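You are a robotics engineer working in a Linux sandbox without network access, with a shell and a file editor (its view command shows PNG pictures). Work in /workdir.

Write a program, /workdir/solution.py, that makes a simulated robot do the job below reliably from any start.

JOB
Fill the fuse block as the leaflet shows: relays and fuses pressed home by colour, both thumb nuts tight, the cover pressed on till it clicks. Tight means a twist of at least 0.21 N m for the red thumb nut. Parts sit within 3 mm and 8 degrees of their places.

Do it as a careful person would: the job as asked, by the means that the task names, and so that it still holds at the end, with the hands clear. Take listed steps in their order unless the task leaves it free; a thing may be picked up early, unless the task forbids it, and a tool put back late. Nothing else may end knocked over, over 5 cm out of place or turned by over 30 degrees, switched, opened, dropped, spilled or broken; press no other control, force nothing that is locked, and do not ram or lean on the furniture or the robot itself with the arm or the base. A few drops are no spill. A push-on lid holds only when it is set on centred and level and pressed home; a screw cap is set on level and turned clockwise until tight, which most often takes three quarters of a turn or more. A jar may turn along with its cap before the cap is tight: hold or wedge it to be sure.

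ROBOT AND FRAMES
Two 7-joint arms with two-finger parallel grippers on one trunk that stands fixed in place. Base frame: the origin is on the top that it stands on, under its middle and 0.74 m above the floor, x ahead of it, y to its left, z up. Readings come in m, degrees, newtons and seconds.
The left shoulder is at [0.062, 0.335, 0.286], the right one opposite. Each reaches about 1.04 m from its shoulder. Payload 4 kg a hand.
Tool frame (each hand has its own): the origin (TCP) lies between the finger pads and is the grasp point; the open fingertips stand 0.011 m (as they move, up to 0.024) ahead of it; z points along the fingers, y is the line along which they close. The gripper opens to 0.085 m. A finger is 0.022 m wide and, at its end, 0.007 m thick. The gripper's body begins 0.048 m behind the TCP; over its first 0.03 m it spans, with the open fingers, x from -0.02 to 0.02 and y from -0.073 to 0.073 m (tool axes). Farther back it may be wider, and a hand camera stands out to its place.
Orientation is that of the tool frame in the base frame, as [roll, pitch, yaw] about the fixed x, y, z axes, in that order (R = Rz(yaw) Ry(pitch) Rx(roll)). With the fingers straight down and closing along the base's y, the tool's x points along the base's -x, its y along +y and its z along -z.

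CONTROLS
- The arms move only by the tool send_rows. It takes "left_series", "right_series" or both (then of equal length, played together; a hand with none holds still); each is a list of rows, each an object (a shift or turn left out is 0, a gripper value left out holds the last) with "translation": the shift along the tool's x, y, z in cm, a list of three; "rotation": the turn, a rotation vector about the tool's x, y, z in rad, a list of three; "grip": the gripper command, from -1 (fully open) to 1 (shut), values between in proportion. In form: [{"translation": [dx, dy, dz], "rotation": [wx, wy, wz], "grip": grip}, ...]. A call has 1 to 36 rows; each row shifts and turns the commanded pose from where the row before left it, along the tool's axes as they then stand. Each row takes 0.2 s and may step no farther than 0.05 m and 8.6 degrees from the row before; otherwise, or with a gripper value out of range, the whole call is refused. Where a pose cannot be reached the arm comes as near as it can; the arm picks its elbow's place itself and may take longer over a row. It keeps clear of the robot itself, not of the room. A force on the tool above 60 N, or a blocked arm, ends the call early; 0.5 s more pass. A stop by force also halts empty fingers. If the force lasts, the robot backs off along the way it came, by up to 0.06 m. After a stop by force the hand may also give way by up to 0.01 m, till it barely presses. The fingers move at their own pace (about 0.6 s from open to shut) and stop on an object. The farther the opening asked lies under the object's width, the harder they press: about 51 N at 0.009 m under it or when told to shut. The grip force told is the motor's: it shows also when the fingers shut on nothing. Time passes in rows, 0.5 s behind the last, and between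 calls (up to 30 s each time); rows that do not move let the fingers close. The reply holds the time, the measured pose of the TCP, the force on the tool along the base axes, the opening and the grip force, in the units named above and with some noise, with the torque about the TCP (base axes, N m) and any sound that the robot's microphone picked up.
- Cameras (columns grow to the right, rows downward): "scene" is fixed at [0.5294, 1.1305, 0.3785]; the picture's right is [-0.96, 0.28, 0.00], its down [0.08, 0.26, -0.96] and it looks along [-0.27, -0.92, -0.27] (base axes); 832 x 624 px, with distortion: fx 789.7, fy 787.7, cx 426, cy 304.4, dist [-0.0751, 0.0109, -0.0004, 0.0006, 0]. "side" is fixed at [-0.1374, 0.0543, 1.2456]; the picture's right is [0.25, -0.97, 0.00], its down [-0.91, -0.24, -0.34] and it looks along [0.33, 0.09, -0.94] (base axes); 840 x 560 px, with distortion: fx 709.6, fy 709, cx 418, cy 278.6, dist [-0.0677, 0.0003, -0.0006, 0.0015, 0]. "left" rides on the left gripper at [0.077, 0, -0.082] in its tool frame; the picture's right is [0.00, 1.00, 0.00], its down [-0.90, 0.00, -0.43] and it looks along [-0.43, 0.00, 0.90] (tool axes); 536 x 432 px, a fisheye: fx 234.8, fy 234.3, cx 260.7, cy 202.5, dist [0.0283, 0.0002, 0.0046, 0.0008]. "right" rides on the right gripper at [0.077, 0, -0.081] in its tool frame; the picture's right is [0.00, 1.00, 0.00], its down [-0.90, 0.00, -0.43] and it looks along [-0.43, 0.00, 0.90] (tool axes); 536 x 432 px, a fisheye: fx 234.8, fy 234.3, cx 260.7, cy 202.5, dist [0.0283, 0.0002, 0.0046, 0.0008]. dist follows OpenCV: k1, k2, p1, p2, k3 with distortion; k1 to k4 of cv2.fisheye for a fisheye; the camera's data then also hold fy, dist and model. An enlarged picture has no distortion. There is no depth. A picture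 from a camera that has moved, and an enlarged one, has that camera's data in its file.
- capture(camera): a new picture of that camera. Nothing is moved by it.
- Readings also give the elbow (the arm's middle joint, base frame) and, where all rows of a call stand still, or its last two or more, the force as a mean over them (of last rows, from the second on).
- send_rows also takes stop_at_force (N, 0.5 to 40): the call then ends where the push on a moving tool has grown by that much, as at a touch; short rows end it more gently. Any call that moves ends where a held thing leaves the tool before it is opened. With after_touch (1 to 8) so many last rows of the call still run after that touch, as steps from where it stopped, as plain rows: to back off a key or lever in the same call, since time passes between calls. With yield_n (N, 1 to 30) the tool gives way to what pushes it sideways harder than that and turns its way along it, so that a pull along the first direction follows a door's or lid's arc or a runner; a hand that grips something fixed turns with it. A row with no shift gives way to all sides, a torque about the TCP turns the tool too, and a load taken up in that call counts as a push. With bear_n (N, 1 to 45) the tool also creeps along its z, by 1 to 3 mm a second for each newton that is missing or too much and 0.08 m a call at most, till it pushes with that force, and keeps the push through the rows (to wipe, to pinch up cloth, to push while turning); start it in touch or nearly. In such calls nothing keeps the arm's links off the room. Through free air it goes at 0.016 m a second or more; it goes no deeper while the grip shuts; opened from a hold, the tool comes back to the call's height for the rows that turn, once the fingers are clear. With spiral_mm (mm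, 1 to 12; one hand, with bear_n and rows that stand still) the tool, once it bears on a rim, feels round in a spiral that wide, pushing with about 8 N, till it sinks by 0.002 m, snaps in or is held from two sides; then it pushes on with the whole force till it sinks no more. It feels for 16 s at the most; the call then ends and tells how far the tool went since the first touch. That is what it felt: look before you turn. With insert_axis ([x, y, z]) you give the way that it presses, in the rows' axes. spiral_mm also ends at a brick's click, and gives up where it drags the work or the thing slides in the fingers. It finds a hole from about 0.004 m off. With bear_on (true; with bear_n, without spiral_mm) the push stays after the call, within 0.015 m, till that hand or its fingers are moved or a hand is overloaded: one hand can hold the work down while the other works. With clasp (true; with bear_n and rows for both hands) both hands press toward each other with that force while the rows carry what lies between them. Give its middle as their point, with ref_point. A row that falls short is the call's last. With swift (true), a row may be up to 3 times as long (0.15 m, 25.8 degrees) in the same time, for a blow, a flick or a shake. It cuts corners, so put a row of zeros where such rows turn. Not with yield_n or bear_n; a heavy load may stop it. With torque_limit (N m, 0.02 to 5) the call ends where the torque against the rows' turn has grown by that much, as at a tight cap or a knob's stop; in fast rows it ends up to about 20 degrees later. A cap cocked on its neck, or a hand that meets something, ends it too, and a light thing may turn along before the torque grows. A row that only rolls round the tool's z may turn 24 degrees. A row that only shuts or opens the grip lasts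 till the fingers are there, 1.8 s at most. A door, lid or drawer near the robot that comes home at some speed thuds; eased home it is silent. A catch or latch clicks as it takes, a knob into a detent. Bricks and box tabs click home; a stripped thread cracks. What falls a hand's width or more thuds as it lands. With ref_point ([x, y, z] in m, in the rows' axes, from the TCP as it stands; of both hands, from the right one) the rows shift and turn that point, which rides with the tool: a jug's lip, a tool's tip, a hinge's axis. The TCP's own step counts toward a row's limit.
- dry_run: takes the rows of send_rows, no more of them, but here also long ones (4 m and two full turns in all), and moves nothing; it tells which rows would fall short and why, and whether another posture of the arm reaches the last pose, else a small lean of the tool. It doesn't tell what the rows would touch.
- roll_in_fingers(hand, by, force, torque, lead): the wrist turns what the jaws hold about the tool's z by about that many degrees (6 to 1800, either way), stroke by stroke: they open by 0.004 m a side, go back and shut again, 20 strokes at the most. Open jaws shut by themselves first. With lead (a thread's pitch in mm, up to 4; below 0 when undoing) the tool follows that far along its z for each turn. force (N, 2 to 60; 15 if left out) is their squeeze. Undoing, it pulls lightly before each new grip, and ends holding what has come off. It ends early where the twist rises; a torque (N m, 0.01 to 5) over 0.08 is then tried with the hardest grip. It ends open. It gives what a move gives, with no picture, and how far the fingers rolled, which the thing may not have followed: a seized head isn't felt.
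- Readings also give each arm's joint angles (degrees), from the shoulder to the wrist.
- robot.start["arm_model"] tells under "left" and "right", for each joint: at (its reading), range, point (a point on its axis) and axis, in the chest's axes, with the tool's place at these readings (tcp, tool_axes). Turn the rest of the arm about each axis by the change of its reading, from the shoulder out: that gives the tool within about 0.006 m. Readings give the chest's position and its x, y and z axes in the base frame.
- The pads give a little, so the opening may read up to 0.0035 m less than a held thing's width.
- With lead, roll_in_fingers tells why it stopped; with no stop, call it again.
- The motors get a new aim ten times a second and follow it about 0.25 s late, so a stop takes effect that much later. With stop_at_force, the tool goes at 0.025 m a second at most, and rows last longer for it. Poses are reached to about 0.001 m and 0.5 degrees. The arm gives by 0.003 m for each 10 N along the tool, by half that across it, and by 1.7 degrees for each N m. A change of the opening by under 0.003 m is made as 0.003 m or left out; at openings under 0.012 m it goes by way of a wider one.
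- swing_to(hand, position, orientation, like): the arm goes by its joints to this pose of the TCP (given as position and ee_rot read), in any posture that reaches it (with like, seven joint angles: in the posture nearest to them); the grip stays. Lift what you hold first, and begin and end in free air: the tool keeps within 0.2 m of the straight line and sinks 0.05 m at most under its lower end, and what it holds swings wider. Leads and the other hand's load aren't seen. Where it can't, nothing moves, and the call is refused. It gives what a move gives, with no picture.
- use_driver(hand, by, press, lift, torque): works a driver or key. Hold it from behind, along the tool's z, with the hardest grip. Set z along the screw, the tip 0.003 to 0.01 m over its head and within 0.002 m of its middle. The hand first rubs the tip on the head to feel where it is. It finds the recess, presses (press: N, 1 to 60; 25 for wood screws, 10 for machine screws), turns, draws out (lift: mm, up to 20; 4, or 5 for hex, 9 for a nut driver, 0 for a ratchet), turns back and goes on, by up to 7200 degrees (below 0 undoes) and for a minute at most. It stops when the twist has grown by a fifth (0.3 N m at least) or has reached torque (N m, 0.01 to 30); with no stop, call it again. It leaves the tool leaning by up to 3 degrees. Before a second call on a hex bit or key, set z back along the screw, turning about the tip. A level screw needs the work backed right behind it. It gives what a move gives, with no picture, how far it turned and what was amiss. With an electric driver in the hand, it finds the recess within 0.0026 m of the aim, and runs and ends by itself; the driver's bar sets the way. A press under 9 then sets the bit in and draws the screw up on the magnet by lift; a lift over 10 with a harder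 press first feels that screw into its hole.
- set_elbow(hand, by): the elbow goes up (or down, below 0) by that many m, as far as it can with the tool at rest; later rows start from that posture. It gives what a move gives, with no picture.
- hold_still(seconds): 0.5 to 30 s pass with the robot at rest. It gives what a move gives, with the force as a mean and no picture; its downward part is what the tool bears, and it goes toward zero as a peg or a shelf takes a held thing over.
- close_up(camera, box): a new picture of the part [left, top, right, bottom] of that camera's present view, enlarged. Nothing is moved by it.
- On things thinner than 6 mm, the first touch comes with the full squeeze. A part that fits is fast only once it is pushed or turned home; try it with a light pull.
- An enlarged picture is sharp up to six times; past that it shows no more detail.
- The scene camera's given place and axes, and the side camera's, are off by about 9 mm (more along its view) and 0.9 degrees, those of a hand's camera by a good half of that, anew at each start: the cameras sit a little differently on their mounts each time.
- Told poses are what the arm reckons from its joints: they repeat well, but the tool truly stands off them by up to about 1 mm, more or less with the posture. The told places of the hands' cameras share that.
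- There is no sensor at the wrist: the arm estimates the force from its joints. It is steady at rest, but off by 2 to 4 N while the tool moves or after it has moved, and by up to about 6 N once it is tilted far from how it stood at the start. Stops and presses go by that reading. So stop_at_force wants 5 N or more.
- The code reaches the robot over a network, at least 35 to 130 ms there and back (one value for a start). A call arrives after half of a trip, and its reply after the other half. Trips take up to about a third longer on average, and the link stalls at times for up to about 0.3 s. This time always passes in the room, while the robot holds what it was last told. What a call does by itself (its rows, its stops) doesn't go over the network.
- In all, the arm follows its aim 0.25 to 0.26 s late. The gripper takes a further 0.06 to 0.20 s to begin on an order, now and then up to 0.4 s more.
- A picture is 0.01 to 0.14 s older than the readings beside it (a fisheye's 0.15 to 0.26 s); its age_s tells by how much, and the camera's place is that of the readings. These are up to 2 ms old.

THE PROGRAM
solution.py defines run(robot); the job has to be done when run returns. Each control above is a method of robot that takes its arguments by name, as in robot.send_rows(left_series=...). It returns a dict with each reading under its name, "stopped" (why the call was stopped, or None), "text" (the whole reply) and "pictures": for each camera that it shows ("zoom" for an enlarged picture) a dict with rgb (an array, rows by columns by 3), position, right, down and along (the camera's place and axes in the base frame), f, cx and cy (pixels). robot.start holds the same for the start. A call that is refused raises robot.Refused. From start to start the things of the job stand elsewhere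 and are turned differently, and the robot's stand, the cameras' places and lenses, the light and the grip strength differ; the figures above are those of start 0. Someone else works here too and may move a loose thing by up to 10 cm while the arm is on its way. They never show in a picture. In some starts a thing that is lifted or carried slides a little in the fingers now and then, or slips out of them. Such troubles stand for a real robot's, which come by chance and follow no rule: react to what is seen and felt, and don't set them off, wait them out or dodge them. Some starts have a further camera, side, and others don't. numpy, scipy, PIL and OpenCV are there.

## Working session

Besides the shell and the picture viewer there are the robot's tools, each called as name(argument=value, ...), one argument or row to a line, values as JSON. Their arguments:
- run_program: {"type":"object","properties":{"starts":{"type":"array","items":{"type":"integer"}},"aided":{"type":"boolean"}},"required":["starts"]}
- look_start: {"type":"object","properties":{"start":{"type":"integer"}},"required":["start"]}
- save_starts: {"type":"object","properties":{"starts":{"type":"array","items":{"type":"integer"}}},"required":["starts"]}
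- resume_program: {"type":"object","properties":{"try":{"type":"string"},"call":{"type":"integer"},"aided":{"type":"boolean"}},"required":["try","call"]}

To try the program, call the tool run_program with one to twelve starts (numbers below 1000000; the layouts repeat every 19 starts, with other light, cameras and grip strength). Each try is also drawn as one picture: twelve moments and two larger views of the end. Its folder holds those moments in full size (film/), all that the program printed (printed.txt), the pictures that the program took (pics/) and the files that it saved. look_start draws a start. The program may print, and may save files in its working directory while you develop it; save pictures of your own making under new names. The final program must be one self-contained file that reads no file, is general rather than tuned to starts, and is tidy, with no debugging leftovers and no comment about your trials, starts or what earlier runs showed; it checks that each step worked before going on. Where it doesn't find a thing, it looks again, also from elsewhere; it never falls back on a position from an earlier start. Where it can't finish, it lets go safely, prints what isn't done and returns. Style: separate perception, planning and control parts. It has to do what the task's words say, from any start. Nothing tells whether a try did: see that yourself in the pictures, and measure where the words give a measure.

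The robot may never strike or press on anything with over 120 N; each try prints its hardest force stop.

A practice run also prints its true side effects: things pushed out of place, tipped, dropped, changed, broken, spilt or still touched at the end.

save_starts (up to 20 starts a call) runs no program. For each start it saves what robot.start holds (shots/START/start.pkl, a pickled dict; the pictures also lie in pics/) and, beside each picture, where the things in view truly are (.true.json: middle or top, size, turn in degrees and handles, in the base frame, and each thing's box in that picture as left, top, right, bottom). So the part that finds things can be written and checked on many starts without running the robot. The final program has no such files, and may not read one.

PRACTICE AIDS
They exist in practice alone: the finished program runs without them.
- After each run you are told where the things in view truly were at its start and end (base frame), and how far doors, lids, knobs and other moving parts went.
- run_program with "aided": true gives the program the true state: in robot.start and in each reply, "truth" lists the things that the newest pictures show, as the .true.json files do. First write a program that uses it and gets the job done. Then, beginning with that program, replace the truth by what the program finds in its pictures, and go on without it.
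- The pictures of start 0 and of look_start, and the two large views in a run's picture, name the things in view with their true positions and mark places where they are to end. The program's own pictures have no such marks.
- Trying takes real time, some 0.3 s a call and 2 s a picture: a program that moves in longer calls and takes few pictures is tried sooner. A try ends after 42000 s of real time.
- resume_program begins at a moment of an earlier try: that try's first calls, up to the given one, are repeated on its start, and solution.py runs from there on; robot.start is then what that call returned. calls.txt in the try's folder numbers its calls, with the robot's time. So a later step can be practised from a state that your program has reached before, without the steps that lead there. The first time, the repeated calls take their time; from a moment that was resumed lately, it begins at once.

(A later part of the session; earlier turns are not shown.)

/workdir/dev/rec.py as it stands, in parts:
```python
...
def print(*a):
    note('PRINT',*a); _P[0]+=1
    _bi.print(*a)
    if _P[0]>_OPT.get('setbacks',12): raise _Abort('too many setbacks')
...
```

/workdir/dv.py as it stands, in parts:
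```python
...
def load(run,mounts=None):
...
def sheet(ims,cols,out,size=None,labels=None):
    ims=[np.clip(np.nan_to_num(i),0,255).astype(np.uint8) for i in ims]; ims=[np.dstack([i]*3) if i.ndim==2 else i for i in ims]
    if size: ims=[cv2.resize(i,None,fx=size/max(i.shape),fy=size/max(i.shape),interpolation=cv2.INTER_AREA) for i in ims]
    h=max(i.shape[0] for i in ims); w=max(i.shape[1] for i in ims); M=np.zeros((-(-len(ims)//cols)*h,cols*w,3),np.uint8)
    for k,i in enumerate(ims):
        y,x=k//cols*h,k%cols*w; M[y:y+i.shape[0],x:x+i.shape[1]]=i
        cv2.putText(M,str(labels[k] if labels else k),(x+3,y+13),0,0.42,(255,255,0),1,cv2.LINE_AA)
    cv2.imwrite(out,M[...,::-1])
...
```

```bash
cd /workdir && ./py - <<'E'
from dv import *
R=sum((pickle.load(open(f'/tmp/sh{k}.pkl','rb')) for k in (0,1)),[])
for true in('black','grey'):
    for tag in('locate','search','approach','take_up','set_down'):
        t=np.array([r['tone'] for r in R if r['true']==true and r['tag']==tag])
        if len(t): print(true,tag,len(t),np.percentile(t,[0,2,10,50,90,98,100]))
bad=[r for r in R if (r['tone']>0.85 if r['true']=='black' else r['tone']<1.1)]
print(len(bad), 'state wrong',[(r['run'],r['i'],r['tag'],r['true'],r['state']) for r in R if r['state']!=r['true']])
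for r in bad: print(r['run'],r['i'],r['tag'],r['true'],r['state'],'%.2f up %.1f bench %.0f green %.2f'%(r['tone'],r['up'],r['bench'],r['green']),r['sight'],[(f[0],f[1],round(f[2][2],1),round(f[3],1),(f[4]/r['bench']).round(2).tolist()) for f in r['faces'] if f[2][2]>.7])
sheet([cv2.resize(r['crop'],(128,128)) for r in bad],10,'/tmp/v.png',labels=[f"{r['true'][0]} {r['tone']:.2f}" for r in bad])
E
```

```text
black locate 176 [0.4  0.45 0.55 0.71 0.81 0.87 0.89]
black search 196 [0.32 0.39 0.45 0.63 0.79 0.88 0.94]
black approach 142 [0.29 0.32 0.36 0.46 0.69 0.81 0.87]
black take_up 125 [0.24 0.26 0.31 0.4  0.7  0.96 1.28]
grey locate 146 [0.91 1.01 1.11 1.26 1.34 1.37 1.38]
grey search 190 [1.01 1.08 1.22 1.32 1.44 1.54 1.64]
grey approach 171 [0.37 0.94 1.03 1.23 1.4  1.57 1.6 ]
grey take_up 124 [0.58 0.72 0.84 0.98 1.24 1.59 1.77]
167 state wrong [('037_start111', 23, 'search', 'grey', 'black'), ('037_start111', 29, 'search', 'grey', 'black'), ('037_start111', 70, 'search', 'grey', 'black'), ('037_start111', 102, 'search', 'grey', 'black'), ('037_start111', 105, 'search', 'grey', 'black'), ('037_start111', 113, 'search', 'grey', 'black'), ('037_start111', 164, 'search', 'grey', 'black'), ('037_start111', 170, 'search', 'grey', 'black'), ('037_start111', 171, 'search', 'grey', 'black'), ('037_start119', 14, 'locate', 'black', 'grey'), ('037_start119', 16, 'search', 'black', 'grey'), ('037_start119', 33, 'search', 'black', 'grey'), ('037_start119', 90, 'approach', 'black', 'grey'), ('037_start119', 94, 'locate', 'black', 'grey'), ('037_start119', 99, 'search', 'black', 'grey'), ('037_start119', 105, 'search', 'black', 'grey'), ('037_start119', 115, 'search', 'black', 'grey'), ('050_start175', 144, 'approach', 'grey', 'black'), ('051_start185', 62, 'approach', 'grey', 'black'),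 ('051_start185', 65, 'approach', 'grey', 'black'), ('051_start185', 66, 'locate', 'grey', 'black'), ('037_start118', 14, 'locate', 'black', 'grey'), ('037_start118', 16, 'search', 'black', 'grey'), ('037_start118', 32, 'search', 'black', 'grey'), ('037_start118', 70, 'locate', 'black', 'grey'), ('037_start118', 96, 'locate', 'black', 'grey'), ('037_start118', 98, 'search', 'black', 'grey'), ('037_start118', 108, 'search', 'black', 'grey'), ('037_start118', 114, 'search', 'black', 'grey'), ('037_start118', 115, 'search', 'black', 'grey')]
037_start102 66 take_up grey grey 0.97 up 0.0 bench 85 green 0.60 [ 0.35 -0.41  0.84] [(0, 1, np.float64(1.0), np.float64(0.8), [0.9, 0.97, 1.06, 1.16, 1.31, 1.36])]
037_start107 45 take_up grey grey 0.98 up 1.0 bench 119 green 0.08 [-0.   -0.51  0.86] [(2, 1, np.float64(1.0), np.float64(0.9), [0.88, 0.98, 1.06, 1.12, 1.66, 1.75])]
037_start107 56 approach grey grey 1.07 up 0.0 bench 131 green 0.55 [-0.39 -0.26  0.88] [(0, 1, np.float64(1.0), np.float64(0.9), [0.97, 1.07, 1.14, 1.25, 1.29, 1.32])]
037_start107 57 take_up grey grey 0.95 up 0.0 bench 100 green 0.44 [-0.49 -0.32  0.81] [(0, 1, np.float64(1.0), np.float64(0.8), [0.93, 0.95, 0.97, 1.0, 1.13, 1.2])]
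037_start111 23 search grey black 1.08 up -0.0 bench 153 green 0.80 [-0.2   0.22  0.95] [(0, 1, np.float64(1.0), np.float64(1.0), [1.07, 1.08, 1.09, 1.1, 1.11, 1.12])]
037_start111 89 take_up grey grey 0.97 up 1.0 bench 125 green 0.09 [-0.   -0.52  0.86] [(2, 1, np.float64(1.0), np.float64(0.9), [0.87, 0.97, 1.03, 1.07, 1.63, 1.7])]
037_start113 21 search black black 0.89 up -0.0 bench 143 green 0.61 [0.1  0.28 0.96] [(0, 1, np.float64(1.0), np.float64(1.0), [0.87, 0.89, 0.89, 0.89, 0.89, 0.9])]
037_start113 44 take_up grey grey 1.09 up -0.0 bench 110 green 0.59 [ 0.28 -0.46  0.84] [(0, 1, np.float64(1.0), np.float64(0.8), [0.94, 1.09, 1.12, 1.13, 1.23, 1.25])]
037_start113 64 take_up grey grey 1.06 up 0.0 bench 94 green 0.54 [ 0.12 -0.58  0.8 ] [(0, 1, np.float64(1.0), np.float64(0.8), [1.01, 1.06, 1.11, 1.14, 1.17, 1.18])]
037_start119 14 locate black grey 0.89 up 1.0 bench 127 green 0.64 [0.03 0.24 0.97] [(2, 1, np.float64(1.0), np.float64(1.0), [0.85, 0.89, 0.92, 1.15, 1.88, 1.94])]
037_start119 33 search grey grey 1.06 up 1.0 bench 167 green 0.76 [ 0.13 -0.18  0.97] [(2, 1, np.float64(1.0), np.float64(1.0), [1.02, 1.06, 1.08, 1.12, 1.48, 1.57])]
037_start119 84 take_up grey grey 1.00 up 1.0 bench 121 green 0.00 [ 0.48 -0.01  0.88] [(2, 1, np.float64(1.0), np.float64(0.9), [0.94, 1.0, 1.04, 1.33, 1.64, 1.68])]
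037_start119 99 search black grey 0.90 up 1.0 bench 114 green 0.45 [-0.07  0.35  0.93] [(2, 1, np.float64(1.0), np.float64(0.9), [0.89, 0.9, 0.92, 1.13, 2.02, 2.11])]
037_start119 145 locate grey grey 0.94 up -0.0 bench 119 green 0.64 [-0.34 -0.4   0.85] [(0, 1, np.float64(1.0), np.float64(0.9), [0.91, 0.94, 0.97, 1.0, 1.04, 1.06])]
037_start119 147 take_up grey grey 0.86 up -0.0 bench 131 green 0.59 [-0.05 -0.5   0.86] [(0, 1, np.float64(1.0), np.float64(0.9), [0.78, 0.86, 0.9, 0.96, 1.07, 1.16])]
038_start124 14 locate black black 0.88 up 1.0 bench 147 green 0.60 [0.02 0.24 0.97] [(2, 1, np.float64(1.0), np.float64(1.0), [0.83, 0.88, 0.91, 1.19, 1.7, 1.77])]
038_start124 14 locate black black 0.86 up 1.0 bench 147 green 0.60 [0.05 0.52 0.86] [(2, 1, np.float64(1.0), np.float64(0.9), [0.84, 0.86, 0.88, 1.18, 1.7, 1.78])]
038_start124 34 locate grey grey 0.91 up -0.0 bench 135 green 0.62 [-0.22 -0.51  0.83] [(0, 1, np.float64(1.0), np.float64(0.8), [0.89, 0.91, 0.91, 0.92, 0.94, 0.96])]
038_start124 44 approach grey grey 1.01 up 1.0 bench 120 green 0.35 [-0.07 -0.59  0.81] [(2, 1, np.float64(1.0), np.float64(0.8), [0.95, 1.01, 1.04, 1.14, 1.56, 1.61])]
038_start124 49 take_up grey grey 0.84 up 1.0 bench 105 green 0.09 [-0.06 -0.52  0.85] [(2, 1, np.float64(1.0), np.float64(0.9), [0.73, 0.84, 0.91, 1.05, 1.56, 1.67])]
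038_start124 61 take_up grey grey 0.88 up -0.0 bench 96 green 0.63 [-0.19  0.4   0.9 ] [(0, 1, np.float64(1.0), np.float64(0.9), [0.73, 0.88, 0.92, 1.04, 1.21, 1.25])]
038_start127 45 take_up grey grey 0.91 up 1.0 bench 106 green 0.09 [-0.02 -0.52  0.85] [(2, 1, np.float64(1.0), np.float64(0.9), [0.8, 0.91, 0.96, 1.0, 1.59, 1.73])]
038_start130 41 take_up grey grey 0.95 up 1.0 bench 124 green 0.08 [ 0.03 -0.48  0.88] [(2, 1, np.float64(1.0), np.float64(0.9), [0.87, 0.95, 1.03, 1.08, 1.57, 1.64])]
038_start130 44 take_up grey grey 0.87 up -0.0 bench 139 green 0.37 [0.5  0.09 0.86] [(0, 1, np.float64(1.0), np.float64(0.9), [0.81, 0.87, 0.9, 0.94, 1.13, 1.17])]
038_start130 66 take_up grey grey 1.08 up 1.0 bench 116 green 0.00 [0.48 0.03 0.88] [(2, 1, np.float64(1.0), np.float64(0.9), [1.01, 1.08, 1.15, 1.26, 1.68, 1.72])]
038_start133 45 take_up grey grey 0.95 up 1.0 bench 126 green 0.09 [-0.03 -0.5   0.86] [(2, 1, np.float64(1.0), np.float64(0.9), [0.83, 0.95, 1.01, 1.07, 1.61, 1.65])]
038_start133 60 approach grey grey 1.06 up -0.0 bench 154 green 0.59 [-0.3   0.16  0.94] [(0, 1, np.float64(1.0), np.float64(0.9), [1.02, 1.06, 1.11, 1.15, 1.21, 1.22])]
038_start133 61 take_up grey grey 0.99 up -0.0 bench 105 green 0.52 [-0.39  0.22  0.9 ] [(0, 1, np.float64(1.0), np.float64(0.9), [0.94, 0.99, 1.02, 1.04, 1.17, 1.27])]
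038_start138 38 take_up grey grey 0.94 up 1.0 bench 109 green 0.09 [ 0.03 -0.55  0.83] [(2, 1, np.float64(1.0), np.float64(0.8), [0.83, 0.94, 1.02, 1.07, 1.55, 1.66])]
038_start138 54 take_up grey grey 0.86 up -0.0 bench 94 green 0.59 [-0.06 -0.52  0.85] [(0, 1, np.float64(1.0), np.float64(0.9), [0.76, 0.86, 0.93, 0.97, 1.12, 1.2])]
041_start135 46 approach grey grey 1.09 up 1.0 bench 146 green 0.36 [ 0.05 -0.58  0.81] [(2, 1, np.float64(1.0), np.float64(0.8), [1.05, 1.09, 1.13, 1.21, 1.66, 1.7])]
041_start140 67 take_up grey grey 0.91 up -0.0 bench 129 green 0.61 [-0.35  0.42  0.83] [(0, 1, np.float64(1.0), np.float64(0.8), [0.77, 0.91, 0.97, 1.02, 1.12, 1.15])]
041_start140 91 take_up grey grey 0.90 up 0.0 bench 118 green 0.58 [-0.49 -0.15  0.86] [(1, -1, np.float64(1.0), np.float64(0.9), [0.82, 0.9, 1.02, 1.15, 1.23, 1.3])]
041_start147 57 take_up grey grey 0.92 up 1.0 bench 125 green 0.08 [-0.01 -0.51  0.86] [(2, 1, np.float64(1.0), np.float64(0.9), [0.81, 0.92, 0.98, 1.04, 1.49, 1.6])]
041_start147 81 take_up grey grey 0.95 up -0.0 bench 134 green 0.60 [ 0.5  -0.16  0.85] [(0, 1, np.float64(1.0), np.float64(0.9), [0.88, 0.95, 0.99, 1.04, 1.08, 1.09])]
048_start163 16 search black black 0.85 up 1.0 bench 115 green 0.49 [-0.16  0.29  0.95] [(2, 1, np.float64(1.0), np.float64(0.9), [0.82, 0.85, 0.87, 1.06, 1.73, 1.88])]
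048_start163 34 approach grey grey 1.01 up 1.0 bench 134 green 0.36 [-0.13 -0.57  0.81] [(2, 1, np.float64(1.0), np.float64(0.8), [0.98, 1.01, 1.03, 1.1, 1.59, 1.64])]
048_start163 39 take_up grey grey 0.90 up 1.0 bench 114 green 0.08 [-0.12 -0.51  0.85] [(2, 1, np.float64(1.0), np.float64(0.9), [0.82, 0.9, 0.92, 0.96, 1.73, 1.79])]
048_start165 14 locate grey grey 1.05 up -0.0 bench 126 green 0.62 [-0.32 -0.32  0.89] [(0, 1, np.float64(1.0), np.float64(0.9), [1.03, 1.05, 1.06, 1.07, 1.09, 1.12])]
048_start165 20 search black black 0.86 up -0.0 bench 197 green 0.80 [0.17 0.17 0.97] [(0, 1, np.float64(1.0), np.float64(1.0), [0.84, 0.86, 0.86, 0.87, 0.88, 0.89])]
048_start165 40 approach grey grey 0.95 up 1.0 bench 167 green 0.35 [ 0.02 -0.58  0.82] [(2, 1, np.float64(1.0), np.float64(0.8), [0.91, 0.95, 1.0, 1.06, 1.37, 1.4])]
048_start165 44 approach grey grey 0.37 up -0.0 bench 125 green 0.28 [-0.21 -0.55  0.8 ] [(0, 1, np.float64(1.0), np.float64(0.8), [0.3, 0.37, 0.92, 1.05, 1.11, 1.12])]
048_start165 45 take_up grey grey 1.01 up 1.0 bench 134 green 0.08 [ 0.03 -0.51  0.86] [(2, 1, np.float64(1.0), np.float64(0.9), [0.81, 1.01, 1.06, 1.2, 1.43, 1.52])]
048_start167 57 take_up grey grey 0.97 up 0.0 bench 122 green 0.55 [0.5  0.18 0.85] [(0, 1, np.float64(1.0), np.float64(0.8), [0.84, 0.97, 1.02, 1.16, 1.33, 1.36])]
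048_start169 44 take_up grey grey 0.68 up 1.0 bench 122 green 0.05 [ 0.55 -0.    0.84] [(2, 1, np.float64(1.0), np.float64(0.8), [0.64, 0.68, 0.75, 0.94, 1.28, 1.3])]
048_start169 63 approach grey grey 1.03 up -0.0 bench 130 green 0.75 [-0.42  0.03  0.91] [(0, 1, np.float64(1.0), np.float64(0.9), [0.84, 1.03, 1.1, 1.15, 1.32, 1.34])]
048_start169 64 take_up grey grey 0.58 up -0.0 bench 127 green 0.64 [-0.57  0.05  0.82] [(0, 1, np.float64(1.0), np.float64(0.8), [0.54, 0.58, 0.59, 0.62, 0.67, 0.9])]
048_start171 48 take_up grey grey 0.91 up 1.0 bench 118 green 0.09 [-0.03 -0.51  0.86] [(2, 1, np.float64(1.0), np.float64(0.9), [0.8, 0.91, 0.95, 1.02, 1.55, 1.69])]
048_start171 63 approach grey grey 1.09 up -0.0 bench 120 green 0.60 [-0.31  0.18  0.93] [(0, 1, np.float64(1.0), np.float64(0.9), [1.04, 1.09, 1.15, 1.2, 1.27, 1.28])]
048_start171 64 take_up grey grey 0.96 up -0.0 bench 93 green 0.53 [-0.4   0.24  0.88] [(0, 1, np.float64(1.0), np.float64(0.9), [0.88, 0.96, 0.99, 1.02, 1.13, 1.22])]
048_start173 41 take_up grey grey 1.07 up 1.0 bench 114 green 0.24 [ 0.04 -0.52  0.85] [(2, 1, np.float64(1.0), np.float64(0.9), [1.0, 1.07, 1.11, 1.17, 1.88, 1.93])]
048_start173 56 take_up grey grey 0.94 up 1.0 bench 120 green 0.09 [ 0.04 -0.52  0.85] [(2, 1, np.float64(1.0), np.float64(0.9), [0.86, 0.94, 0.97, 1.04, 1.64, 1.68])]
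050_start175 14 locate black black 0.86 up 1.0 bench 125 green 0.60 [0.04 0.25 0.97] [(2, 1, np.float64(1.0), np.float64(1.0), [0.81, 0.86, 0.9, 1.18, 1.73, 1.83])]
050_start175 27 approach grey grey 1.09 up 1.0 bench 138 green 0.28 [ 0.   -0.58  0.81] [(2, 1, np.float64(1.0), np.float64(0.8), [1.05, 1.09, 1.13, 1.22, 1.59, 1.63])]
050_start175 32 take_up grey grey 0.94 up 1.0 bench 123 green 0.08 [ 0.01 -0.51  0.86] [(2, 1, np.float64(1.0), np.float64(0.9), [0.83, 0.94, 1.01, 1.09, 1.55, 1.58])]
050_start175 57 search grey grey 1.03 up -0.0 bench 149 green 0.66 [ 0.05 -0.32  0.95] [(0, 1, np.float64(1.0), np.float64(0.9), [1.02, 1.03, 1.04, 1.05, 1.07, 1.08])]
050_start175 137 take_up grey grey 1.04 up -0.0 bench 111 green 0.53 [ 0.17 -0.56  0.81] [(0, 1, np.float64(1.0), np.float64(0.8), [0.97, 1.04, 1.11, 1.14, 1.17, 1.18])]
050_start175 143 search grey grey 1.01 up -1.0 bench 147 green 0.55 [-0.31 -0.07  0.95] [(2, -1, np.float64(1.0), np.float64(1.0), [0.89, 1.01, 1.06, 1.1, 1.23, 1.26])]
050_start175 144 approach grey black 0.91 up -1.0 bench 134 green 0.41 [0.37 0.42 0.83] [(2, -1, np.float64(1.0), np.float64(0.8), [0.72, 0.91, 1.02, 1.13, 1.34, 1.42])]
050_start175 146 search grey grey 1.09 up -1.0 bench 124 green 0.49 [0.01 0.03 1.  ] [(2, -1, np.float64(1.0), np.float64(1.0), [0.97, 1.09, 1.13, 1.2, 1.32, 1.37])]
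050_start175 147 approach grey grey 0.97 up -1.0 bench 146 green 0.40 [-0.43  0.38  0.82] [(2, -1, np.float64(1.0), np.float64(0.8), [0.71, 0.97, 1.02, 1.06, 1.22, 1.28])]
050_start175 148 take_up grey grey 0.87 up -1.0 bench 108 green 0.36 [-0.49  0.42  0.76] [(2, -1, np.float64(1.0), np.float64(0.8), [0.71, 0.87, 1.01, 1.12, 1.26, 1.4])]
050_start175 170 take_up black black 1.16 up 0.0 bench 50 green 0.00 [-0.39 -0.29  0.87] [(1, -1, np.float64(1.0), np.float64(0.9), [1.05, 1.16, 1.25, 1.3, 1.36, 1.38])]
050_start177 26 approach grey grey 1.03 up 1.0 bench 144 green 0.33 [-0.01  0.13  0.99] [(2, 1, np.float64(1.0), np.float64(1.0), [0.97, 1.03, 1.09, 1.14, 1.56, 1.6])]
050_start177 27 take_up black black 0.95 up 1.0 bench 95 green 0.17 [-0.01  0.49  0.87] [(2, 1, np.float64(1.0), np.float64(0.9), [0.76, 0.95, 1.02, 1.19, 2.38, 2.45])]
050_start177 79 take_up grey grey 0.82 up 1.0 bench 114 green 0.16 [-0.49 -0.    0.87] [(2, 1, np.float64(1.0), np.float64(0.9), [0.73, 0.82, 0.87, 1.03, 1.48, 1.55])]
050_start179 123 take_up grey grey 1.03 up -0.0 bench 97 green 0.47 [ 0.6  -0.07  0.8 ] [(0, 1, np.float64(1.0), np.float64(0.8), [0.86, 1.03, 1.09, 1.14, 1.19, 1.22])]
050_start179 151 take_up black black 1.28 up 1.0 bench 58 green 0.07 [0.49 0.02 0.87] [(2, 1, np.float64(1.0), np.float64(0.9), [1.01, 1.28, 1.3, 1.75, 3.26, 3.66])]
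050_start181 29 approach grey grey 0.99 up 1.0 bench 165 green 0.35 [-0.07 -0.57  0.82] [(2, 1, np.float64(1.0), np.float64(0.8), [0.94, 0.99, 1.01, 1.06, 1.42, 1.46])]
050_start181 34 take_up grey grey 0.89 up 1.0 bench 134 green 0.09 [-0.07 -0.49  0.87] [(2, 1, np.float64(1.0), np.float64(0.9), [0.78, 0.89, 0.97, 1.09, 1.58, 1.68])]
050_start181 46 take_up grey grey 0.93 up -0.0 bench 125 green 0.63 [-0.27  0.47  0.84] [(0, 1, np.float64(1.0), np.float64(0.8), [0.85, 0.93, 0.98, 1.09, 1.17, 1.2])]
051_start183 16 search black black 0.88 up 1.0 bench 122 green 0.44 [-0.14  0.25  0.96] [(2, 1, np.float64(1.0), np.float64(1.0), [0.87, 0.88, 0.91, 1.17, 1.82, 2.0])]
051_start183 43 approach grey grey 1.01 up 1.0 bench 181 green 0.31 [-0.03 -0.58  0.81] [(2, 1, np.float64(1.0), np.float64(0.8), [0.98, 1.01, 1.05, 1.1, 1.38, 1.41])]
051_start183 48 take_up grey grey 0.99 up 1.0 bench 144 green 0.09 [-0.05 -0.52  0.85] [(2, 1, np.float64(1.0), np.float64(0.9), [0.85, 0.99, 1.03, 1.17, 1.53, 1.66])]
051_start183 60 take_up grey grey 0.95 up -0.0 bench 106 green 0.53 [0.35 0.3  0.89] [(0, 1, np.float64(1.0), np.float64(0.9), [0.87, 0.95, 0.99, 1.06, 1.37, 1.46])]
051_start185 14 locate black black 0.86 up 1.0 bench 154 green 0.58 [0.03 0.24 0.97] [(2, 1, np.float64(1.0), np.float64(1.0), [0.82, 0.86, 0.87, 1.16, 1.64, 1.7])]
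051_start185 16 search black black 0.85 up 1.0 bench 151 green 0.45 [-0.15  0.24  0.96] [(2, 1, np.float64(1.0), np.float64(1.0), [0.83, 0.85, 0.87, 1.11, 1.63, 1.76])]
051_start185 42 approach grey grey 0.98 up 1.0 bench 131 green 0.35 [-0.01 -0.59  0.81] [(2, 1, np.float64(1.0), np.float64(0.8), [0.95, 0.98, 1.03, 1.12, 1.5, 1.55])]
051_start185 47 take_up grey grey 0.87 up 1.0 bench 110 green 0.09 [-0.01 -0.51  0.86] [(2, 1, np.float64(1.0), np.float64(0.9), [0.76, 0.87, 0.94, 1.1, 1.53, 1.64])]
051_start185 62 approach grey black 0.88 up -0.0 bench 129 green 0.77 [ 0.39 -0.14  0.91] [(0, 1, np.float64(1.0), np.float64(0.9), [0.76, 0.88, 0.96, 1.01, 1.08, 1.1])]
051_start185 65 approach grey black 0.93 up 0.0 bench 148 green 0.83 [-0.41  0.11  0.91] [(0, 1, np.float64(1.0), np.float64(0.9), [0.82, 0.93, 1.0, 1.04, 1.13, 1.17])]
051_start185 68 approach grey grey 0.98 up 0.0 bench 135 green 0.71 [ 0.44 -0.16  0.89] [(0, 1, np.float64(1.0), np.float64(0.9), [0.8, 0.98, 1.07, 1.14, 1.21, 1.23])]
051_start185 69 take_up grey grey 0.66 up 0.0 bench 103 green 0.58 [ 0.56 -0.19  0.81] [(0, 1, np.float64(1.0), np.float64(0.8), [0.63, 0.66, 0.69, 0.91, 1.26, 1.3])]
051_start187 37 approach grey grey 1.09 up 1.0 bench 145 green 0.36 [ 0.01 -0.58  0.81] [(2, 1, np.float64(1.0), np.float64(0.8), [1.06, 1.09, 1.14, 1.22, 1.6, 1.63])]
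051_start187 42 take_up grey grey 0.98 up 1.0 bench 142 green 0.08 [ 0.01 -0.51  0.86] [(2, 1, np.float64(1.0), np.float64(0.9), [0.89, 0.98, 1.03, 1.07, 1.63, 1.69])]
051_start187 54 take_up grey grey 0.83 up -0.0 bench 144 green 0.35 [0.5  0.11 0.86] [(0, 1, np.float64(1.0), np.float64(0.9), [0.77, 0.83, 0.86, 0.88, 1.03, 1.08])]
051_start189 21 search black black 0.94 up -0.0 bench 128 green 0.61 [0.1  0.28 0.96] [(0, 1, np.float64(1.0), np.float64(1.0), [0.93, 0.94, 0.94, 0.95, 0.96, 0.96])]
051_start189 57 take_up grey grey 1.01 up -0.0 bench 143 green 0.47 [0.2  0.52 0.83] [(1, 1, np.float64(1.0), np.float64(0.8), [0.95, 1.01, 1.06, 1.11, 1.19, 1.21])]
051_start189 77 take_up grey grey 1.07 up 0.0 bench 115 green 0.58 [ 0.09 -0.54  0.84] [(0, 1, np.float64(1.0), np.float64(0.8), [0.98, 1.07, 1.09, 1.1, 1.19, 1.24])]
051_start191 43 take_up grey grey 1.00 up 1.0 bench 111 green 0.23 [-0.02 -0.5   0.87] [(2, 1, np.float64(1.0), np.float64(0.9), [0.9, 1.0, 1.05, 1.09, 1.8, 1.88])]
051_start191 55 take_up grey grey 0.92 up 1.0 bench 125 green 0.09 [-0.02 -0.49  0.87] [(2, 1, np.float64(1.0), np.float64(0.9), [0.8, 0.92, 0.95, 1.01, 1.62, 1.75])]
051_start193 38 take_up grey grey 0.92 up 1.0 bench 115 green 0.08 [ 0.01 -0.5   0.86] [(2, 1, np.float64(1.0), np.float64(0.9), [0.83, 0.92, 0.98, 1.05, 1.55, 1.59])]
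037_start106 37 approach grey grey 1.00 up 1.0 bench 127 green 0.36 [-0.15 -0.55  0.82] [(2, 1, np.float64(1.0), np.float64(0.8), [0.97, 1.0, 1.01, 1.08, 1.61, 1.66])]
037_start106 42 take_up grey grey 0.87 up 1.0 bench 102 green 0.09 [-0.15 -0.48  0.86] [(2, 1, np.float64(1.0), np.float64(0.9), [0.81, 0.87, 0.89, 0.99, 1.66, 1.79])]
037_start109 45 take_up grey grey 0.94 up 1.0 bench 127 green 0.09 [-0.02 -0.51  0.86] [(2, 1, np.float64(1.0), np.float64(0.9), [0.86, 0.94, 1.01, 1.08, 1.6, 1.65])]
037_start109 60 approach grey grey 1.07 up -0.0 bench 170 green 0.76 [ 0.4  -0.14  0.91] [(0, 1, np.float64(1.0), np.float64(0.9), [1.01, 1.07, 1.11, 1.14, 1.17, 1.18])]
037_start109 61 take_up grey grey 0.91 up -0.0 bench 153 green 0.56 [ 0.5  -0.18  0.84] [(0, 1, np.float64(1.0), np.float64(0.8), [0.85, 0.91, 0.92, 0.93, 0.96, 0.99])]
037_start112 44 take_up grey grey 1.05 up 1.0 bench 118 green 0.05 [ 0.53 -0.    0.85] [(2, 1, np.float64(1.0), np.float64(0.8), [0.97, 1.05, 1.08, 1.23, 1.64, 1.68])]
037_start112 64 take_up grey grey 0.81 up -0.0 bench 124 green 0.63 [-0.55  0.05  0.83] [(0, 1, np.float64(1.0), np.float64(0.8), [0.74, 0.81, 0.83, 0.84, 0.9, 1.12])]
037_start118 14 locate black grey 0.87 up 1.0 bench 144 green 0.59 [0.02 0.24 0.97] [(2, 1, np.float64(1.0), np.float64(1.0), [0.83, 0.87, 0.9, 1.09, 1.71, 1.8])]
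037_start118 85 take_up grey grey 1.00 up 1.0 bench 106 green 0.00 [ 0.52 -0.    0.85] [(2, 1, np.float64(1.0), np.float64(0.9), [0.93, 1.0, 1.08, 1.27, 1.71, 1.77])]
037_start118 98 search black grey 0.90 up 1.0 bench 130 green 0.47 [-0.07  0.36  0.93] [(2, 1, np.float64(1.0), np.float64(0.9), [0.88, 0.9, 0.92, 1.16, 1.72, 1.88])]
037_start118 147 locate grey grey 1.00 up -0.0 bench 117 green 0.61 [-0.35 -0.3   0.89] [(0, 1, np.float64(1.0), np.float64(0.9), [0.95, 1.0, 1.03, 1.06, 1.09, 1.11])]
037_start118 149 take_up grey grey 1.07 up -0.0 bench 99 green 0.55 [ 0.15 -0.56  0.81] [(0, 1, np.float64(1.0), np.float64(0.8), [1.01, 1.07, 1.1, 1.11, 1.12, 1.13])]
038_start120 14 locate grey grey 1.02 up -0.0 bench 122 green 0.63 [-0.35 -0.27  0.89] [(0, 1, np.float64(1.0), np.float64(0.9), [0.99, 1.02, 1.04, 1.06, 1.13, 1.16])]
038_start120 16 search black black 0.88 up 1.0 bench 111 green 0.48 [-0.16  0.22  0.96] [(2, 1, np.float64(1.0), np.float64(1.0), [0.84, 0.88, 0.92, 1.28, 2.0, 2.27])]
038_start120 32 take_up black black 0.93 up 1.0 bench 94 green 0.19 [-0.02  0.53  0.85] [(2, 1, np.float64(1.0), np.float64(0.8), [0.72, 0.93, 1.02, 1.15, 2.15, 2.35])]
038_start120 33 locate grey grey 1.02 up 1.0 bench 131 green 0.64 [-0.21 -0.15  0.97] [(2, 1, np.float64(1.0), np.float64(1.0), [0.97, 1.02, 1.04, 1.12, 1.46, 1.65])]
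038_start120 46 take_up grey grey 0.78 up 1.0 bench 117 green 0.16 [-0.53 -0.02  0.85] [(2, 1, np.float64(1.0), np.float64(0.8), [0.73, 0.78, 0.83, 1.1, 1.38, 1.53])]
038_start120 47 locate grey grey 1.09 up -0.0 bench 123 green 0.64 [-0.36 -0.27  0.89] [(0, 1, np.float64(1.0), np.float64(0.9), [1.06, 1.09, 1.11, 1.13, 1.16, 1.18])]
038_start120 49 take_up grey grey 1.05 up 0.0 bench 91 green 0.48 [ 0.33 -0.49  0.81] [(0, 1, np.float64(1.0), np.float64(0.8), [0.82, 1.05, 1.09, 1.12, 1.15, 1.17])]
038_start120 82 take_up grey grey 1.02 up -0.0 bench 98 green 0.56 [ 0.28 -0.46  0.84] [(1, -1, np.float64(1.0), np.float64(0.8), [0.71, 1.02, 1.05, 1.09, 1.23, 1.28])]
038_start123 64 take_up grey grey 0.97 up -0.0 bench 110 green 0.63 [0.54 0.15 0.83] [(0, 1, np.float64(1.0), np.float64(0.8), [0.86, 0.97, 1.0, 1.15, 1.36, 1.39])]
038_start126 38 approach grey grey 1.07 up 1.0 bench 151 green 0.35 [-0.03 -0.58  0.82] [(2, 1, np.float64(1.0), np.float64(0.8), [1.02, 1.07, 1.11, 1.17, 1.47, 1.54])]
038_start126 43 take_up grey grey 0.97 up 1.0 bench 119 green 0.09 [-0.03 -0.5   0.86] [(2, 1, np.float64(1.0), np.float64(0.9), [0.87, 0.97, 1.05, 1.12, 1.55, 1.63])]
038_start126 54 approach grey grey 1.03 up -0.0 bench 121 green 0.65 [0.31 0.2  0.93] [(0, 1, np.float64(1.0), np.float64(0.9), [0.91, 1.03, 1.14, 1.33, 1.45, 1.48])]
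038_start126 55 take_up grey grey 0.85 up -0.0 bench 112 green 0.60 [0.4  0.25 0.88] [(0, 1, np.float64(1.0), np.float64(0.9), [0.83, 0.85, 0.87, 0.9, 1.24, 1.33])]
038_start132 63 take_up grey grey 1.03 up 0.0 bench 105 green 0.58 [ 0.11 -0.52  0.84] [(0, 1, np.float64(1.0), np.float64(0.8), [0.96, 1.03, 1.06, 1.08, 1.1, 1.14])]
038_start137 35 approach grey grey 1.08 up 1.0 bench 136 green 0.30 [-0.01 -0.6   0.8 ] [(2, 1, np.float64(1.0), np.float64(0.8), [1.02, 1.08, 1.12, 1.19, 1.59, 1.63])]
038_start137 40 take_up grey grey 0.91 up 1.0 bench 119 green 0.09 [-0.01 -0.52  0.85] [(2, 1, np.float64(1.0), np.float64(0.9), [0.82, 0.91, 0.99, 1.07, 1.51, 1.56])]
041_start134 55 take_up grey grey 1.00 up 1.0 bench 134 green 0.22 [ 0.02 -0.48  0.87] [(2, 1, np.float64(1.0), np.float64(0.9), [0.89, 1.0, 1.03, 1.05, 1.67, 1.72])]
041_start136 34 approach grey grey 1.08 up 1.0 bench 135 green 0.34 [ 0.   -0.56  0.83] [(2, 1, np.float64(1.0), np.float64(0.8), [1.06, 1.08, 1.09, 1.19, 1.56, 1.59])]
041_start136 39 take_up grey grey 1.00 up 1.0 bench 141 green 0.08 [ 0.01 -0.48  0.88] [(2, 1, np.float64(1.0), np.float64(0.9), [0.93, 1.0, 1.05, 1.12, 1.65, 1.71])]
041_start136 89 take_up grey grey 0.85 up 0.0 bench 137 green 0.63 [-0.43  0.22  0.87] [(0, 1, np.float64(1.0), np.float64(0.9), [0.79, 0.85, 0.86, 0.92, 1.0, 1.03])]
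041_start144 48 locate grey grey 1.04 up -0.0 bench 134 green 0.62 [-0.24 -0.4   0.89] [(1, -1, np.float64(1.0), np.float64(0.9), [1.03, 1.04, 1.04, 1.05, 1.06, 1.06])]
041_start144 49 approach grey grey 1.06 up 1.0 bench 166 green 0.35 [-0.13 -0.56  0.82] [(2, 1, np.float64(1.0), np.float64(0.8), [1.03, 1.06, 1.07, 1.12, 1.52, 1.54])]
041_start144 54 take_up grey grey 0.87 up 1.0 bench 139 green 0.09 [-0.12 -0.49  0.86] [(2, 1, np.float64(1.0), np.float64(0.9), [0.81, 0.87, 0.89, 0.98, 1.7, 1.77])]
048_start162 16 search black black 0.87 up 1.0 bench 121 green 0.45 [-0.16  0.25  0.96] [(2, 1, np.float64(1.0), np.float64(1.0), [0.85, 0.87, 0.88, 1.19, 1.97, 2.12])]
048_start162 44 approach grey grey 1.01 up 1.0 bench 148 green 0.36 [-0.06 -0.57  0.82] [(2, 1, np.float64(1.0), np.float64(0.8), [0.94, 1.01, 1.03, 1.11, 1.43, 1.49])]
048_start162 49 take_up grey grey 0.82 up 1.0 bench 120 green 0.09 [-0.07 -0.49  0.87] [(2, 1, np.float64(1.0), np.float64(0.9), [0.69, 0.82, 0.9, 1.01, 1.31, 1.59])]
048_start162 61 take_up grey grey 0.93 up -0.0 bench 124 green 0.65 [-0.21  0.41  0.89] [(0, 1, np.float64(1.0), np.float64(0.9), [0.86, 0.93, 1.02, 1.13, 1.26, 1.29])]
048_start164 14 locate black black 0.87 up 1.0 bench 139 green 0.61 [0.   0.25 0.97] [(2, 1, np.float64(1.0), np.float64(1.0), [0.83, 0.87, 0.9, 1.17, 1.74, 1.84])]
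048_start164 37 approach grey grey 1.07 up 1.0 bench 137 green 0.35 [ 0.   -0.59  0.81] [(2, 1, np.float64(1.0), np.float64(0.8), [1.02, 1.07, 1.11, 1.19, 1.58, 1.62])]
048_start164 42 take_up grey grey 0.91 up 1.0 bench 105 green 0.08 [ 0.   -0.53  0.85] [(2, 1, np.float64(1.0), np.float64(0.9), [0.84, 0.91, 0.97, 1.07, 1.56, 1.63])]
048_start164 53 approach grey grey 1.05 up -0.0 bench 126 green 0.65 [0.31 0.18 0.93] [(0, 1, np.float64(1.0), np.float64(0.9), [0.87, 1.05, 1.13, 1.32, 1.44, 1.47])]
048_start164 54 take_up grey grey 0.84 up -0.0 bench 130 green 0.58 [0.41 0.24 0.88] [(0, 1, np.float64(1.0), np.float64(0.9), [0.82, 0.84, 0.85, 0.9, 1.29, 1.38])]
048_start166 50 take_up grey grey 0.93 up 1.0 bench 136 green 0.08 [-0.01 -0.52  0.86] [(2, 1, np.float64(1.0), np.float64(0.9), [0.86, 0.93, 0.97, 1.02, 1.48, 1.67])]
048_start166 70 take_up grey grey 0.87 up -0.0 bench 143 green 0.60 [ 0.5  -0.17  0.85] [(0, 1, np.float64(1.0), np.float64(0.8), [0.79, 0.87, 0.88, 0.89, 0.94, 1.02])]
048_start168 23 search grey grey 1.07 up 0.0 bench 125 green 0.80 [-0.18  0.23  0.96] [(0, 1, np.float64(1.0), np.float64(1.0), [1.05, 1.07, 1.08, 1.08, 1.1, 1.11])]
048_start168 40 approach grey grey 1.07 up 1.0 bench 111 green 0.34 [ 0.03 -0.56  0.83] [(2, 1, np.float64(1.0), np.float64(0.8), [1.01, 1.07, 1.11, 1.22, 1.65, 1.69])]
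048_start168 45 take_up grey grey 0.93 up 1.0 bench 109 green 0.07 [ 0.03 -0.48  0.88] [(2, 1, np.float64(1.0), np.float64(0.9), [0.83, 0.93, 0.99, 1.09, 1.58, 1.62])]
048_start168 57 take_up grey grey 0.79 up -0.0 bench 129 green 0.38 [0.52 0.12 0.85] [(0, 1, np.float64(1.0), np.float64(0.8), [0.75, 0.79, 0.83, 0.86, 1.14, 1.18])]
048_start170 65 take_up grey grey 1.00 up 0.0 bench 103 green 0.60 [ 0.14 -0.53  0.84] [(0, 1, np.float64(1.0), np.float64(0.8), [0.93, 1.0, 1.04, 1.07, 1.11, 1.12])]
048_start172 16 search black black 0.86 up 1.0 bench 129 green 0.51 [-0.16  0.25  0.96] [(2, 1, np.float64(1.0), np.float64(1.0), [0.85, 0.86, 0.88, 1.13, 1.82, 1.99])]
048_start172 38 approach grey grey 1.08 up 1.0 bench 174 green 0.35 [ 0.02 -0.57  0.82] [(2, 1, np.float64(1.0), np.float64(0.8), [1.02, 1.08, 1.1, 1.16, 1.45, 1.49])]
048_start172 55 take_up grey grey 1.00 up 1.0 bench 138 green 0.08 [ 0.01 -0.49  0.87] [(2, 1, np.float64(1.0), np.float64(0.9), [0.86, 1.0, 1.03, 1.18, 1.54, 1.63])]
050_start174 24 approach grey grey 1.05 up 1.0 bench 129 green 0.36 [-0.01 -0.59  0.81] [(2, 1, np.float64(1.0), np.float64(0.8), [1.02, 1.05, 1.09, 1.18, 1.57, 1.61])]
050_start174 29 take_up grey grey 0.91 up 1.0 bench 115 green 0.09 [-0.01 -0.53  0.85] [(2, 1, np.float64(1.0), np.float64(0.8), [0.83, 0.91, 0.96, 1.01, 1.62, 1.66])]
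050_start176 14 locate black black 0.87 up 1.0 bench 143 green 0.65 [0.05 0.22 0.97] [(2, 1, np.float64(1.0), np.float64(1.0), [0.82, 0.87, 0.9, 1.11, 1.59, 1.69])]
050_start176 28 approach grey grey 0.99 up 1.0 bench 140 green 0.35 [ 0.02 -0.56  0.83] [(2, 1, np.float64(1.0), np.float64(0.8), [0.95, 0.99, 1.04, 1.14, 1.51, 1.54])]
050_start176 41 take_up grey grey 0.81 up 1.0 bench 121 green 0.00 [0.48 0.03 0.88] [(2, 1, np.float64(1.0), np.float64(0.9), [0.77, 0.81, 0.88, 1.1, 1.33, 1.46])]
050_start176 54 approach black black 0.87 up -0.0 bench 126 green 0.54 [0.31 0.3  0.9 ] [(0, 1, np.float64(1.0), np.float64(0.9), [0.82, 0.87, 0.89, 0.93, 0.97, 0.98])]
050_start176 55 take_up black black 0.97 up -0.0 bench 95 green 0.50 [0.4  0.37 0.84] [(0, 1, np.float64(1.0), np.float64(0.8), [0.86, 0.97, 1.02, 1.06, 1.12, 1.15])]
050_start178 32 take_up grey grey 1.10 up 1.0 bench 92 green 0.23 [ 0.03 -0.49  0.87] [(2, 1, np.float64(1.0), np.float64(0.9), [0.98, 1.1, 1.17, 1.23, 1.94, 2.0])]
050_start178 48 take_up grey grey 0.95 up -0.0 bench 118 green 0.61 [-0.34  0.44  0.83] [(0, 1, np.float64(1.0), np.float64(0.8), [0.8, 0.95, 0.99, 1.03, 1.13, 1.17])]
050_start180 35 take_up grey grey 0.87 up -0.0 bench 134 green 0.59 [0.54 0.12 0.83] [(0, 1, np.float64(1.0), np.float64(0.8), [0.8, 0.87, 0.91, 1.04, 1.23, 1.26])]
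051_start182 33 approach grey grey 1.07 up 1.0 bench 151 green 0.36 [-0.11 -0.6   0.79] [(2, 1, np.float64(1.0), np.float64(0.8), [1.05, 1.07, 1.09, 1.17, 1.61, 1.65])]
051_start182 38 take_up grey grey 0.82 up 1.0 bench 125 green 0.09 [-0.1  -0.54  0.83] [(2, 1, np.float64(1.0), np.float64(0.8), [0.76, 0.82, 0.86, 0.95, 1.64, 1.73])]
051_start184 38 take_up black black 0.90 up 1.0 bench 110 green 0.19 [-0.02  0.52  0.85] [(2, 1, np.float64(1.0), np.float64(0.9), [0.75, 0.9, 0.96, 1.11, 2.31, 2.34])]
051_start186 61 take_up grey grey 0.78 up 0.0 bench 126 green 0.46 [0.51 0.18 0.84] [(0, 1, np.float64(1.0), np.float64(0.8), [0.67, 0.78, 0.83, 1.11, 1.25, 1.28])]
051_start188 44 take_up grey grey 1.06 up 1.0 bench 120 green 0.04 [ 0.52 -0.01  0.86] [(2, 1, np.float64(1.0), np.float64(0.9), [0.98, 1.06, 1.1, 1.18, 1.63, 1.69])]
051_start188 67 take_up grey grey 0.93 up -0.0 bench 120 green 0.59 [-0.55  0.06  0.83] [(0, 1, np.float64(1.0), np.float64(0.8), [0.82, 0.93, 0.94, 0.96, 1.01, 1.09])]
051_start190 61 approach grey grey 1.10 up -0.0 bench 109 green 0.61 [-0.31  0.18  0.93] [(0, 1, np.float64(1.0), np.float64(0.9), [1.03, 1.1, 1.16, 1.22, 1.3, 1.33])]
051_start190 62 take_up grey grey 0.86 up -0.0 bench 80 green 0.55 [-0.4   0.23  0.88] [(0, 1, np.float64(1.0), np.float64(0.9), [0.82, 0.86, 0.89, 0.92, 1.06, 1.19])]
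051_start192 32 approach grey grey 1.09 up 1.0 bench 140 green 0.35 [ 0.05 -0.57  0.82] [(2, 1, np.float64(1.0), np.float64(0.8), [1.06, 1.09, 1.1, 1.2, 1.67, 1.7])]
051_start192 37 take_up grey grey 1.09 up 1.0 bench 112 green 0.22 [ 0.05 -0.51  0.86] [(2, 1, np.float64(1.0), np.float64(0.9), [1.0, 1.09, 1.12, 1.17, 1.81, 1.95])]
051_start192 49 take_up grey grey 0.96 up 1.0 bench 119 green 0.09 [ 0.05 -0.51  0.86] [(2, 1, np.float64(1.0), np.float64(0.9), [0.9, 0.96, 0.99, 1.03, 1.68, 1.71])]
```

```bash
cd /workdir && ./py - <<'E'
from dv import *
R=sum((pickle.load(open(f'/tmp/sh{k}.pkl','rb')) for k in (0,1)),[])
R=[r for r in R if r['tag']!='take_up']
def pr(name,f):
    out=[]
    for true in('black','grey'):
        t=np.array([x for r in R if r['true']==true and (x:=f(r)) is not None]); out.append(t)
    print(name,len(out[0]),'black',np.percentile(out[0],[50,90,98,100]),'grey',np.percentile(out[1],[0,2,10,50]))
top=lambda r:[f for f in r['faces'] if f[2][2]>.7]
side=lambda r:sorted([f for f in r['faces'] if f[2][2]<.7],key=lambda f:-f[3])
for k,p in enumerate([10,35,50,65]):
    pr(f'top {p}',lambda r:top(r)[0][4][k]/r['bench'] if top(r) else None)
    pr(f'side {p}',lambda r:side(r)[0][4][k]/r['bench'] if side(r) else None)
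    pr(f'side c>.3 {p}',lambda r:side(r)[0][4][k]/r['bench'] if side(r) and side(r)[0][3]>.3 else None)
import matplotlib; matplotlib.use('Agg'); import matplotlib.pyplot as plt
fig,ax=plt.subplots(1,3,figsize=(15,5))
for true,c in(('black','k'),('grey','r')):
    X=np.array([(top(r)[0][4][1]/r['bench'],side(r)[0][4][2]/r['bench'] if side(r) else 0,r['sight'][2],r['dist']) for r in R if r['true']==true and top(r)])
    ax[0].scatter(X[:,0],X[:,1],s=6,c=c); ax[1].scatter(X[:,2],X[:,0],s=6,c=c); ax[2].scatter(X[:,3],X[:,0],s=6,c=c)
fig.savefig('/tmp/v.png',dpi=80)
E
```

```text
top 10 514 black [0.58 0.76 0.84 0.93] grey [0.3  0.91 1.04 1.26]
side 10 432 black [0.42 0.57 0.69 0.82] grey [0.16 0.28 0.38 0.59]
side c>.3 10 266 black [0.32 0.49 0.53 0.56] grey [0.19 0.27 0.37 0.54]
top 35 514 black [0.61 0.8  0.87 0.94] grey [0.37 0.99 1.1  1.28]
side 35 432 black [0.45 0.61 0.77 0.89] grey [0.25 0.35 0.44 0.69]
side c>.3 35 266 black [0.37 0.51 0.57 0.89] grey [0.25 0.34 0.42 0.64]
top 50 514 black [0.65 0.84 0.9  0.94] grey [0.91 1.03 1.13 1.3 ]
side 50 432 black [0.48 0.72 0.91 1.26] grey [0.28 0.38 0.47 0.74]
side c>.3 50 266 black [0.44 0.55 0.63 1.26] grey [0.28 0.38 0.47 0.69]
top 65 514 black [0.86 1.1  1.17 1.28] grey [0.92 1.06 1.19 1.35]
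side 65 432 black [0.52 0.8  1.35 1.51] grey [0.31 0.42 0.54 0.82]
side c>.3 65 266 black [0.47 0.74 1.27 1.51] grey [0.31 0.43 0.54 0.77]Traceback (most recent call last):
  File "<stdin>", line 15, in <module>
ModuleNotFoundError: No module named 'matplotlib'
```

```bash
cd /workdir && ./py - <<'E'
from dv import *
R=sum((pickle.load(open(f'/tmp/sh{k}.pkl','rb')) for k in (0,1)),[])
R=[r for r in R if r['tag']!='take_up']
G={}
for r in R:
    t=[f for f in r['faces'] if f[2][2]>.7]
    if t: G.setdefault((r['run'],r['true'],tuple(np.round(np.array(r['centre'])/0.02))),[]).append((r['tag'],t[0][4]/r['bench']))
for k,p in((1,35),(2,50)):
  for name,agg in(('median',np.median),('mean',np.mean)):
    for when in('any','approach'):
        out={'black':[],'grey':[]}
        for (run,true,_),seq in G.items():
            for n in range(1,len(seq)+1):
                if when=='any' or seq[n-1][0]=='approach': out[true].append(agg([s[1][k] for s in seq[:n]]))
        print(p,name,when,'black',np.sort(out['black'])[-6:],'grey',np.sort(out['grey'])[:6])
E
```

```text
35 median any black [0.87 0.87 0.87 0.87 0.88 0.89] grey [0.91 0.96 0.99 1.01 1.01 1.02]
35 median approach black [0.77 0.79 0.81 0.82 0.82 0.83] grey [0.96 0.99 1.05 1.06 1.09 1.11]
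35 mean any black [0.87 0.87 0.87 0.87 0.88 0.89] grey [0.89 0.91 0.96 0.99 1.   1.01]
35 mean approach black [0.7  0.71 0.72 0.74 0.79 0.8 ] grey [0.89 0.96 0.99 1.02 1.06 1.08]
50 median any black [0.9  0.9  0.9  0.9  0.91 0.92] grey [0.91 1.04 1.04 1.04 1.06 1.06]
50 median approach black [0.8  0.82 0.84 0.85 0.86 0.88] grey [1.04 1.04 1.06 1.1  1.11 1.14]
50 mean any black [0.9  0.9  0.9  0.9  0.91 0.92] grey [0.91 1.04 1.04 1.06 1.06 1.06]
50 mean approach black [0.74 0.75 0.75 0.78 0.84 0.85] grey [1.04 1.06 1.08 1.1  1.11 1.15]
```

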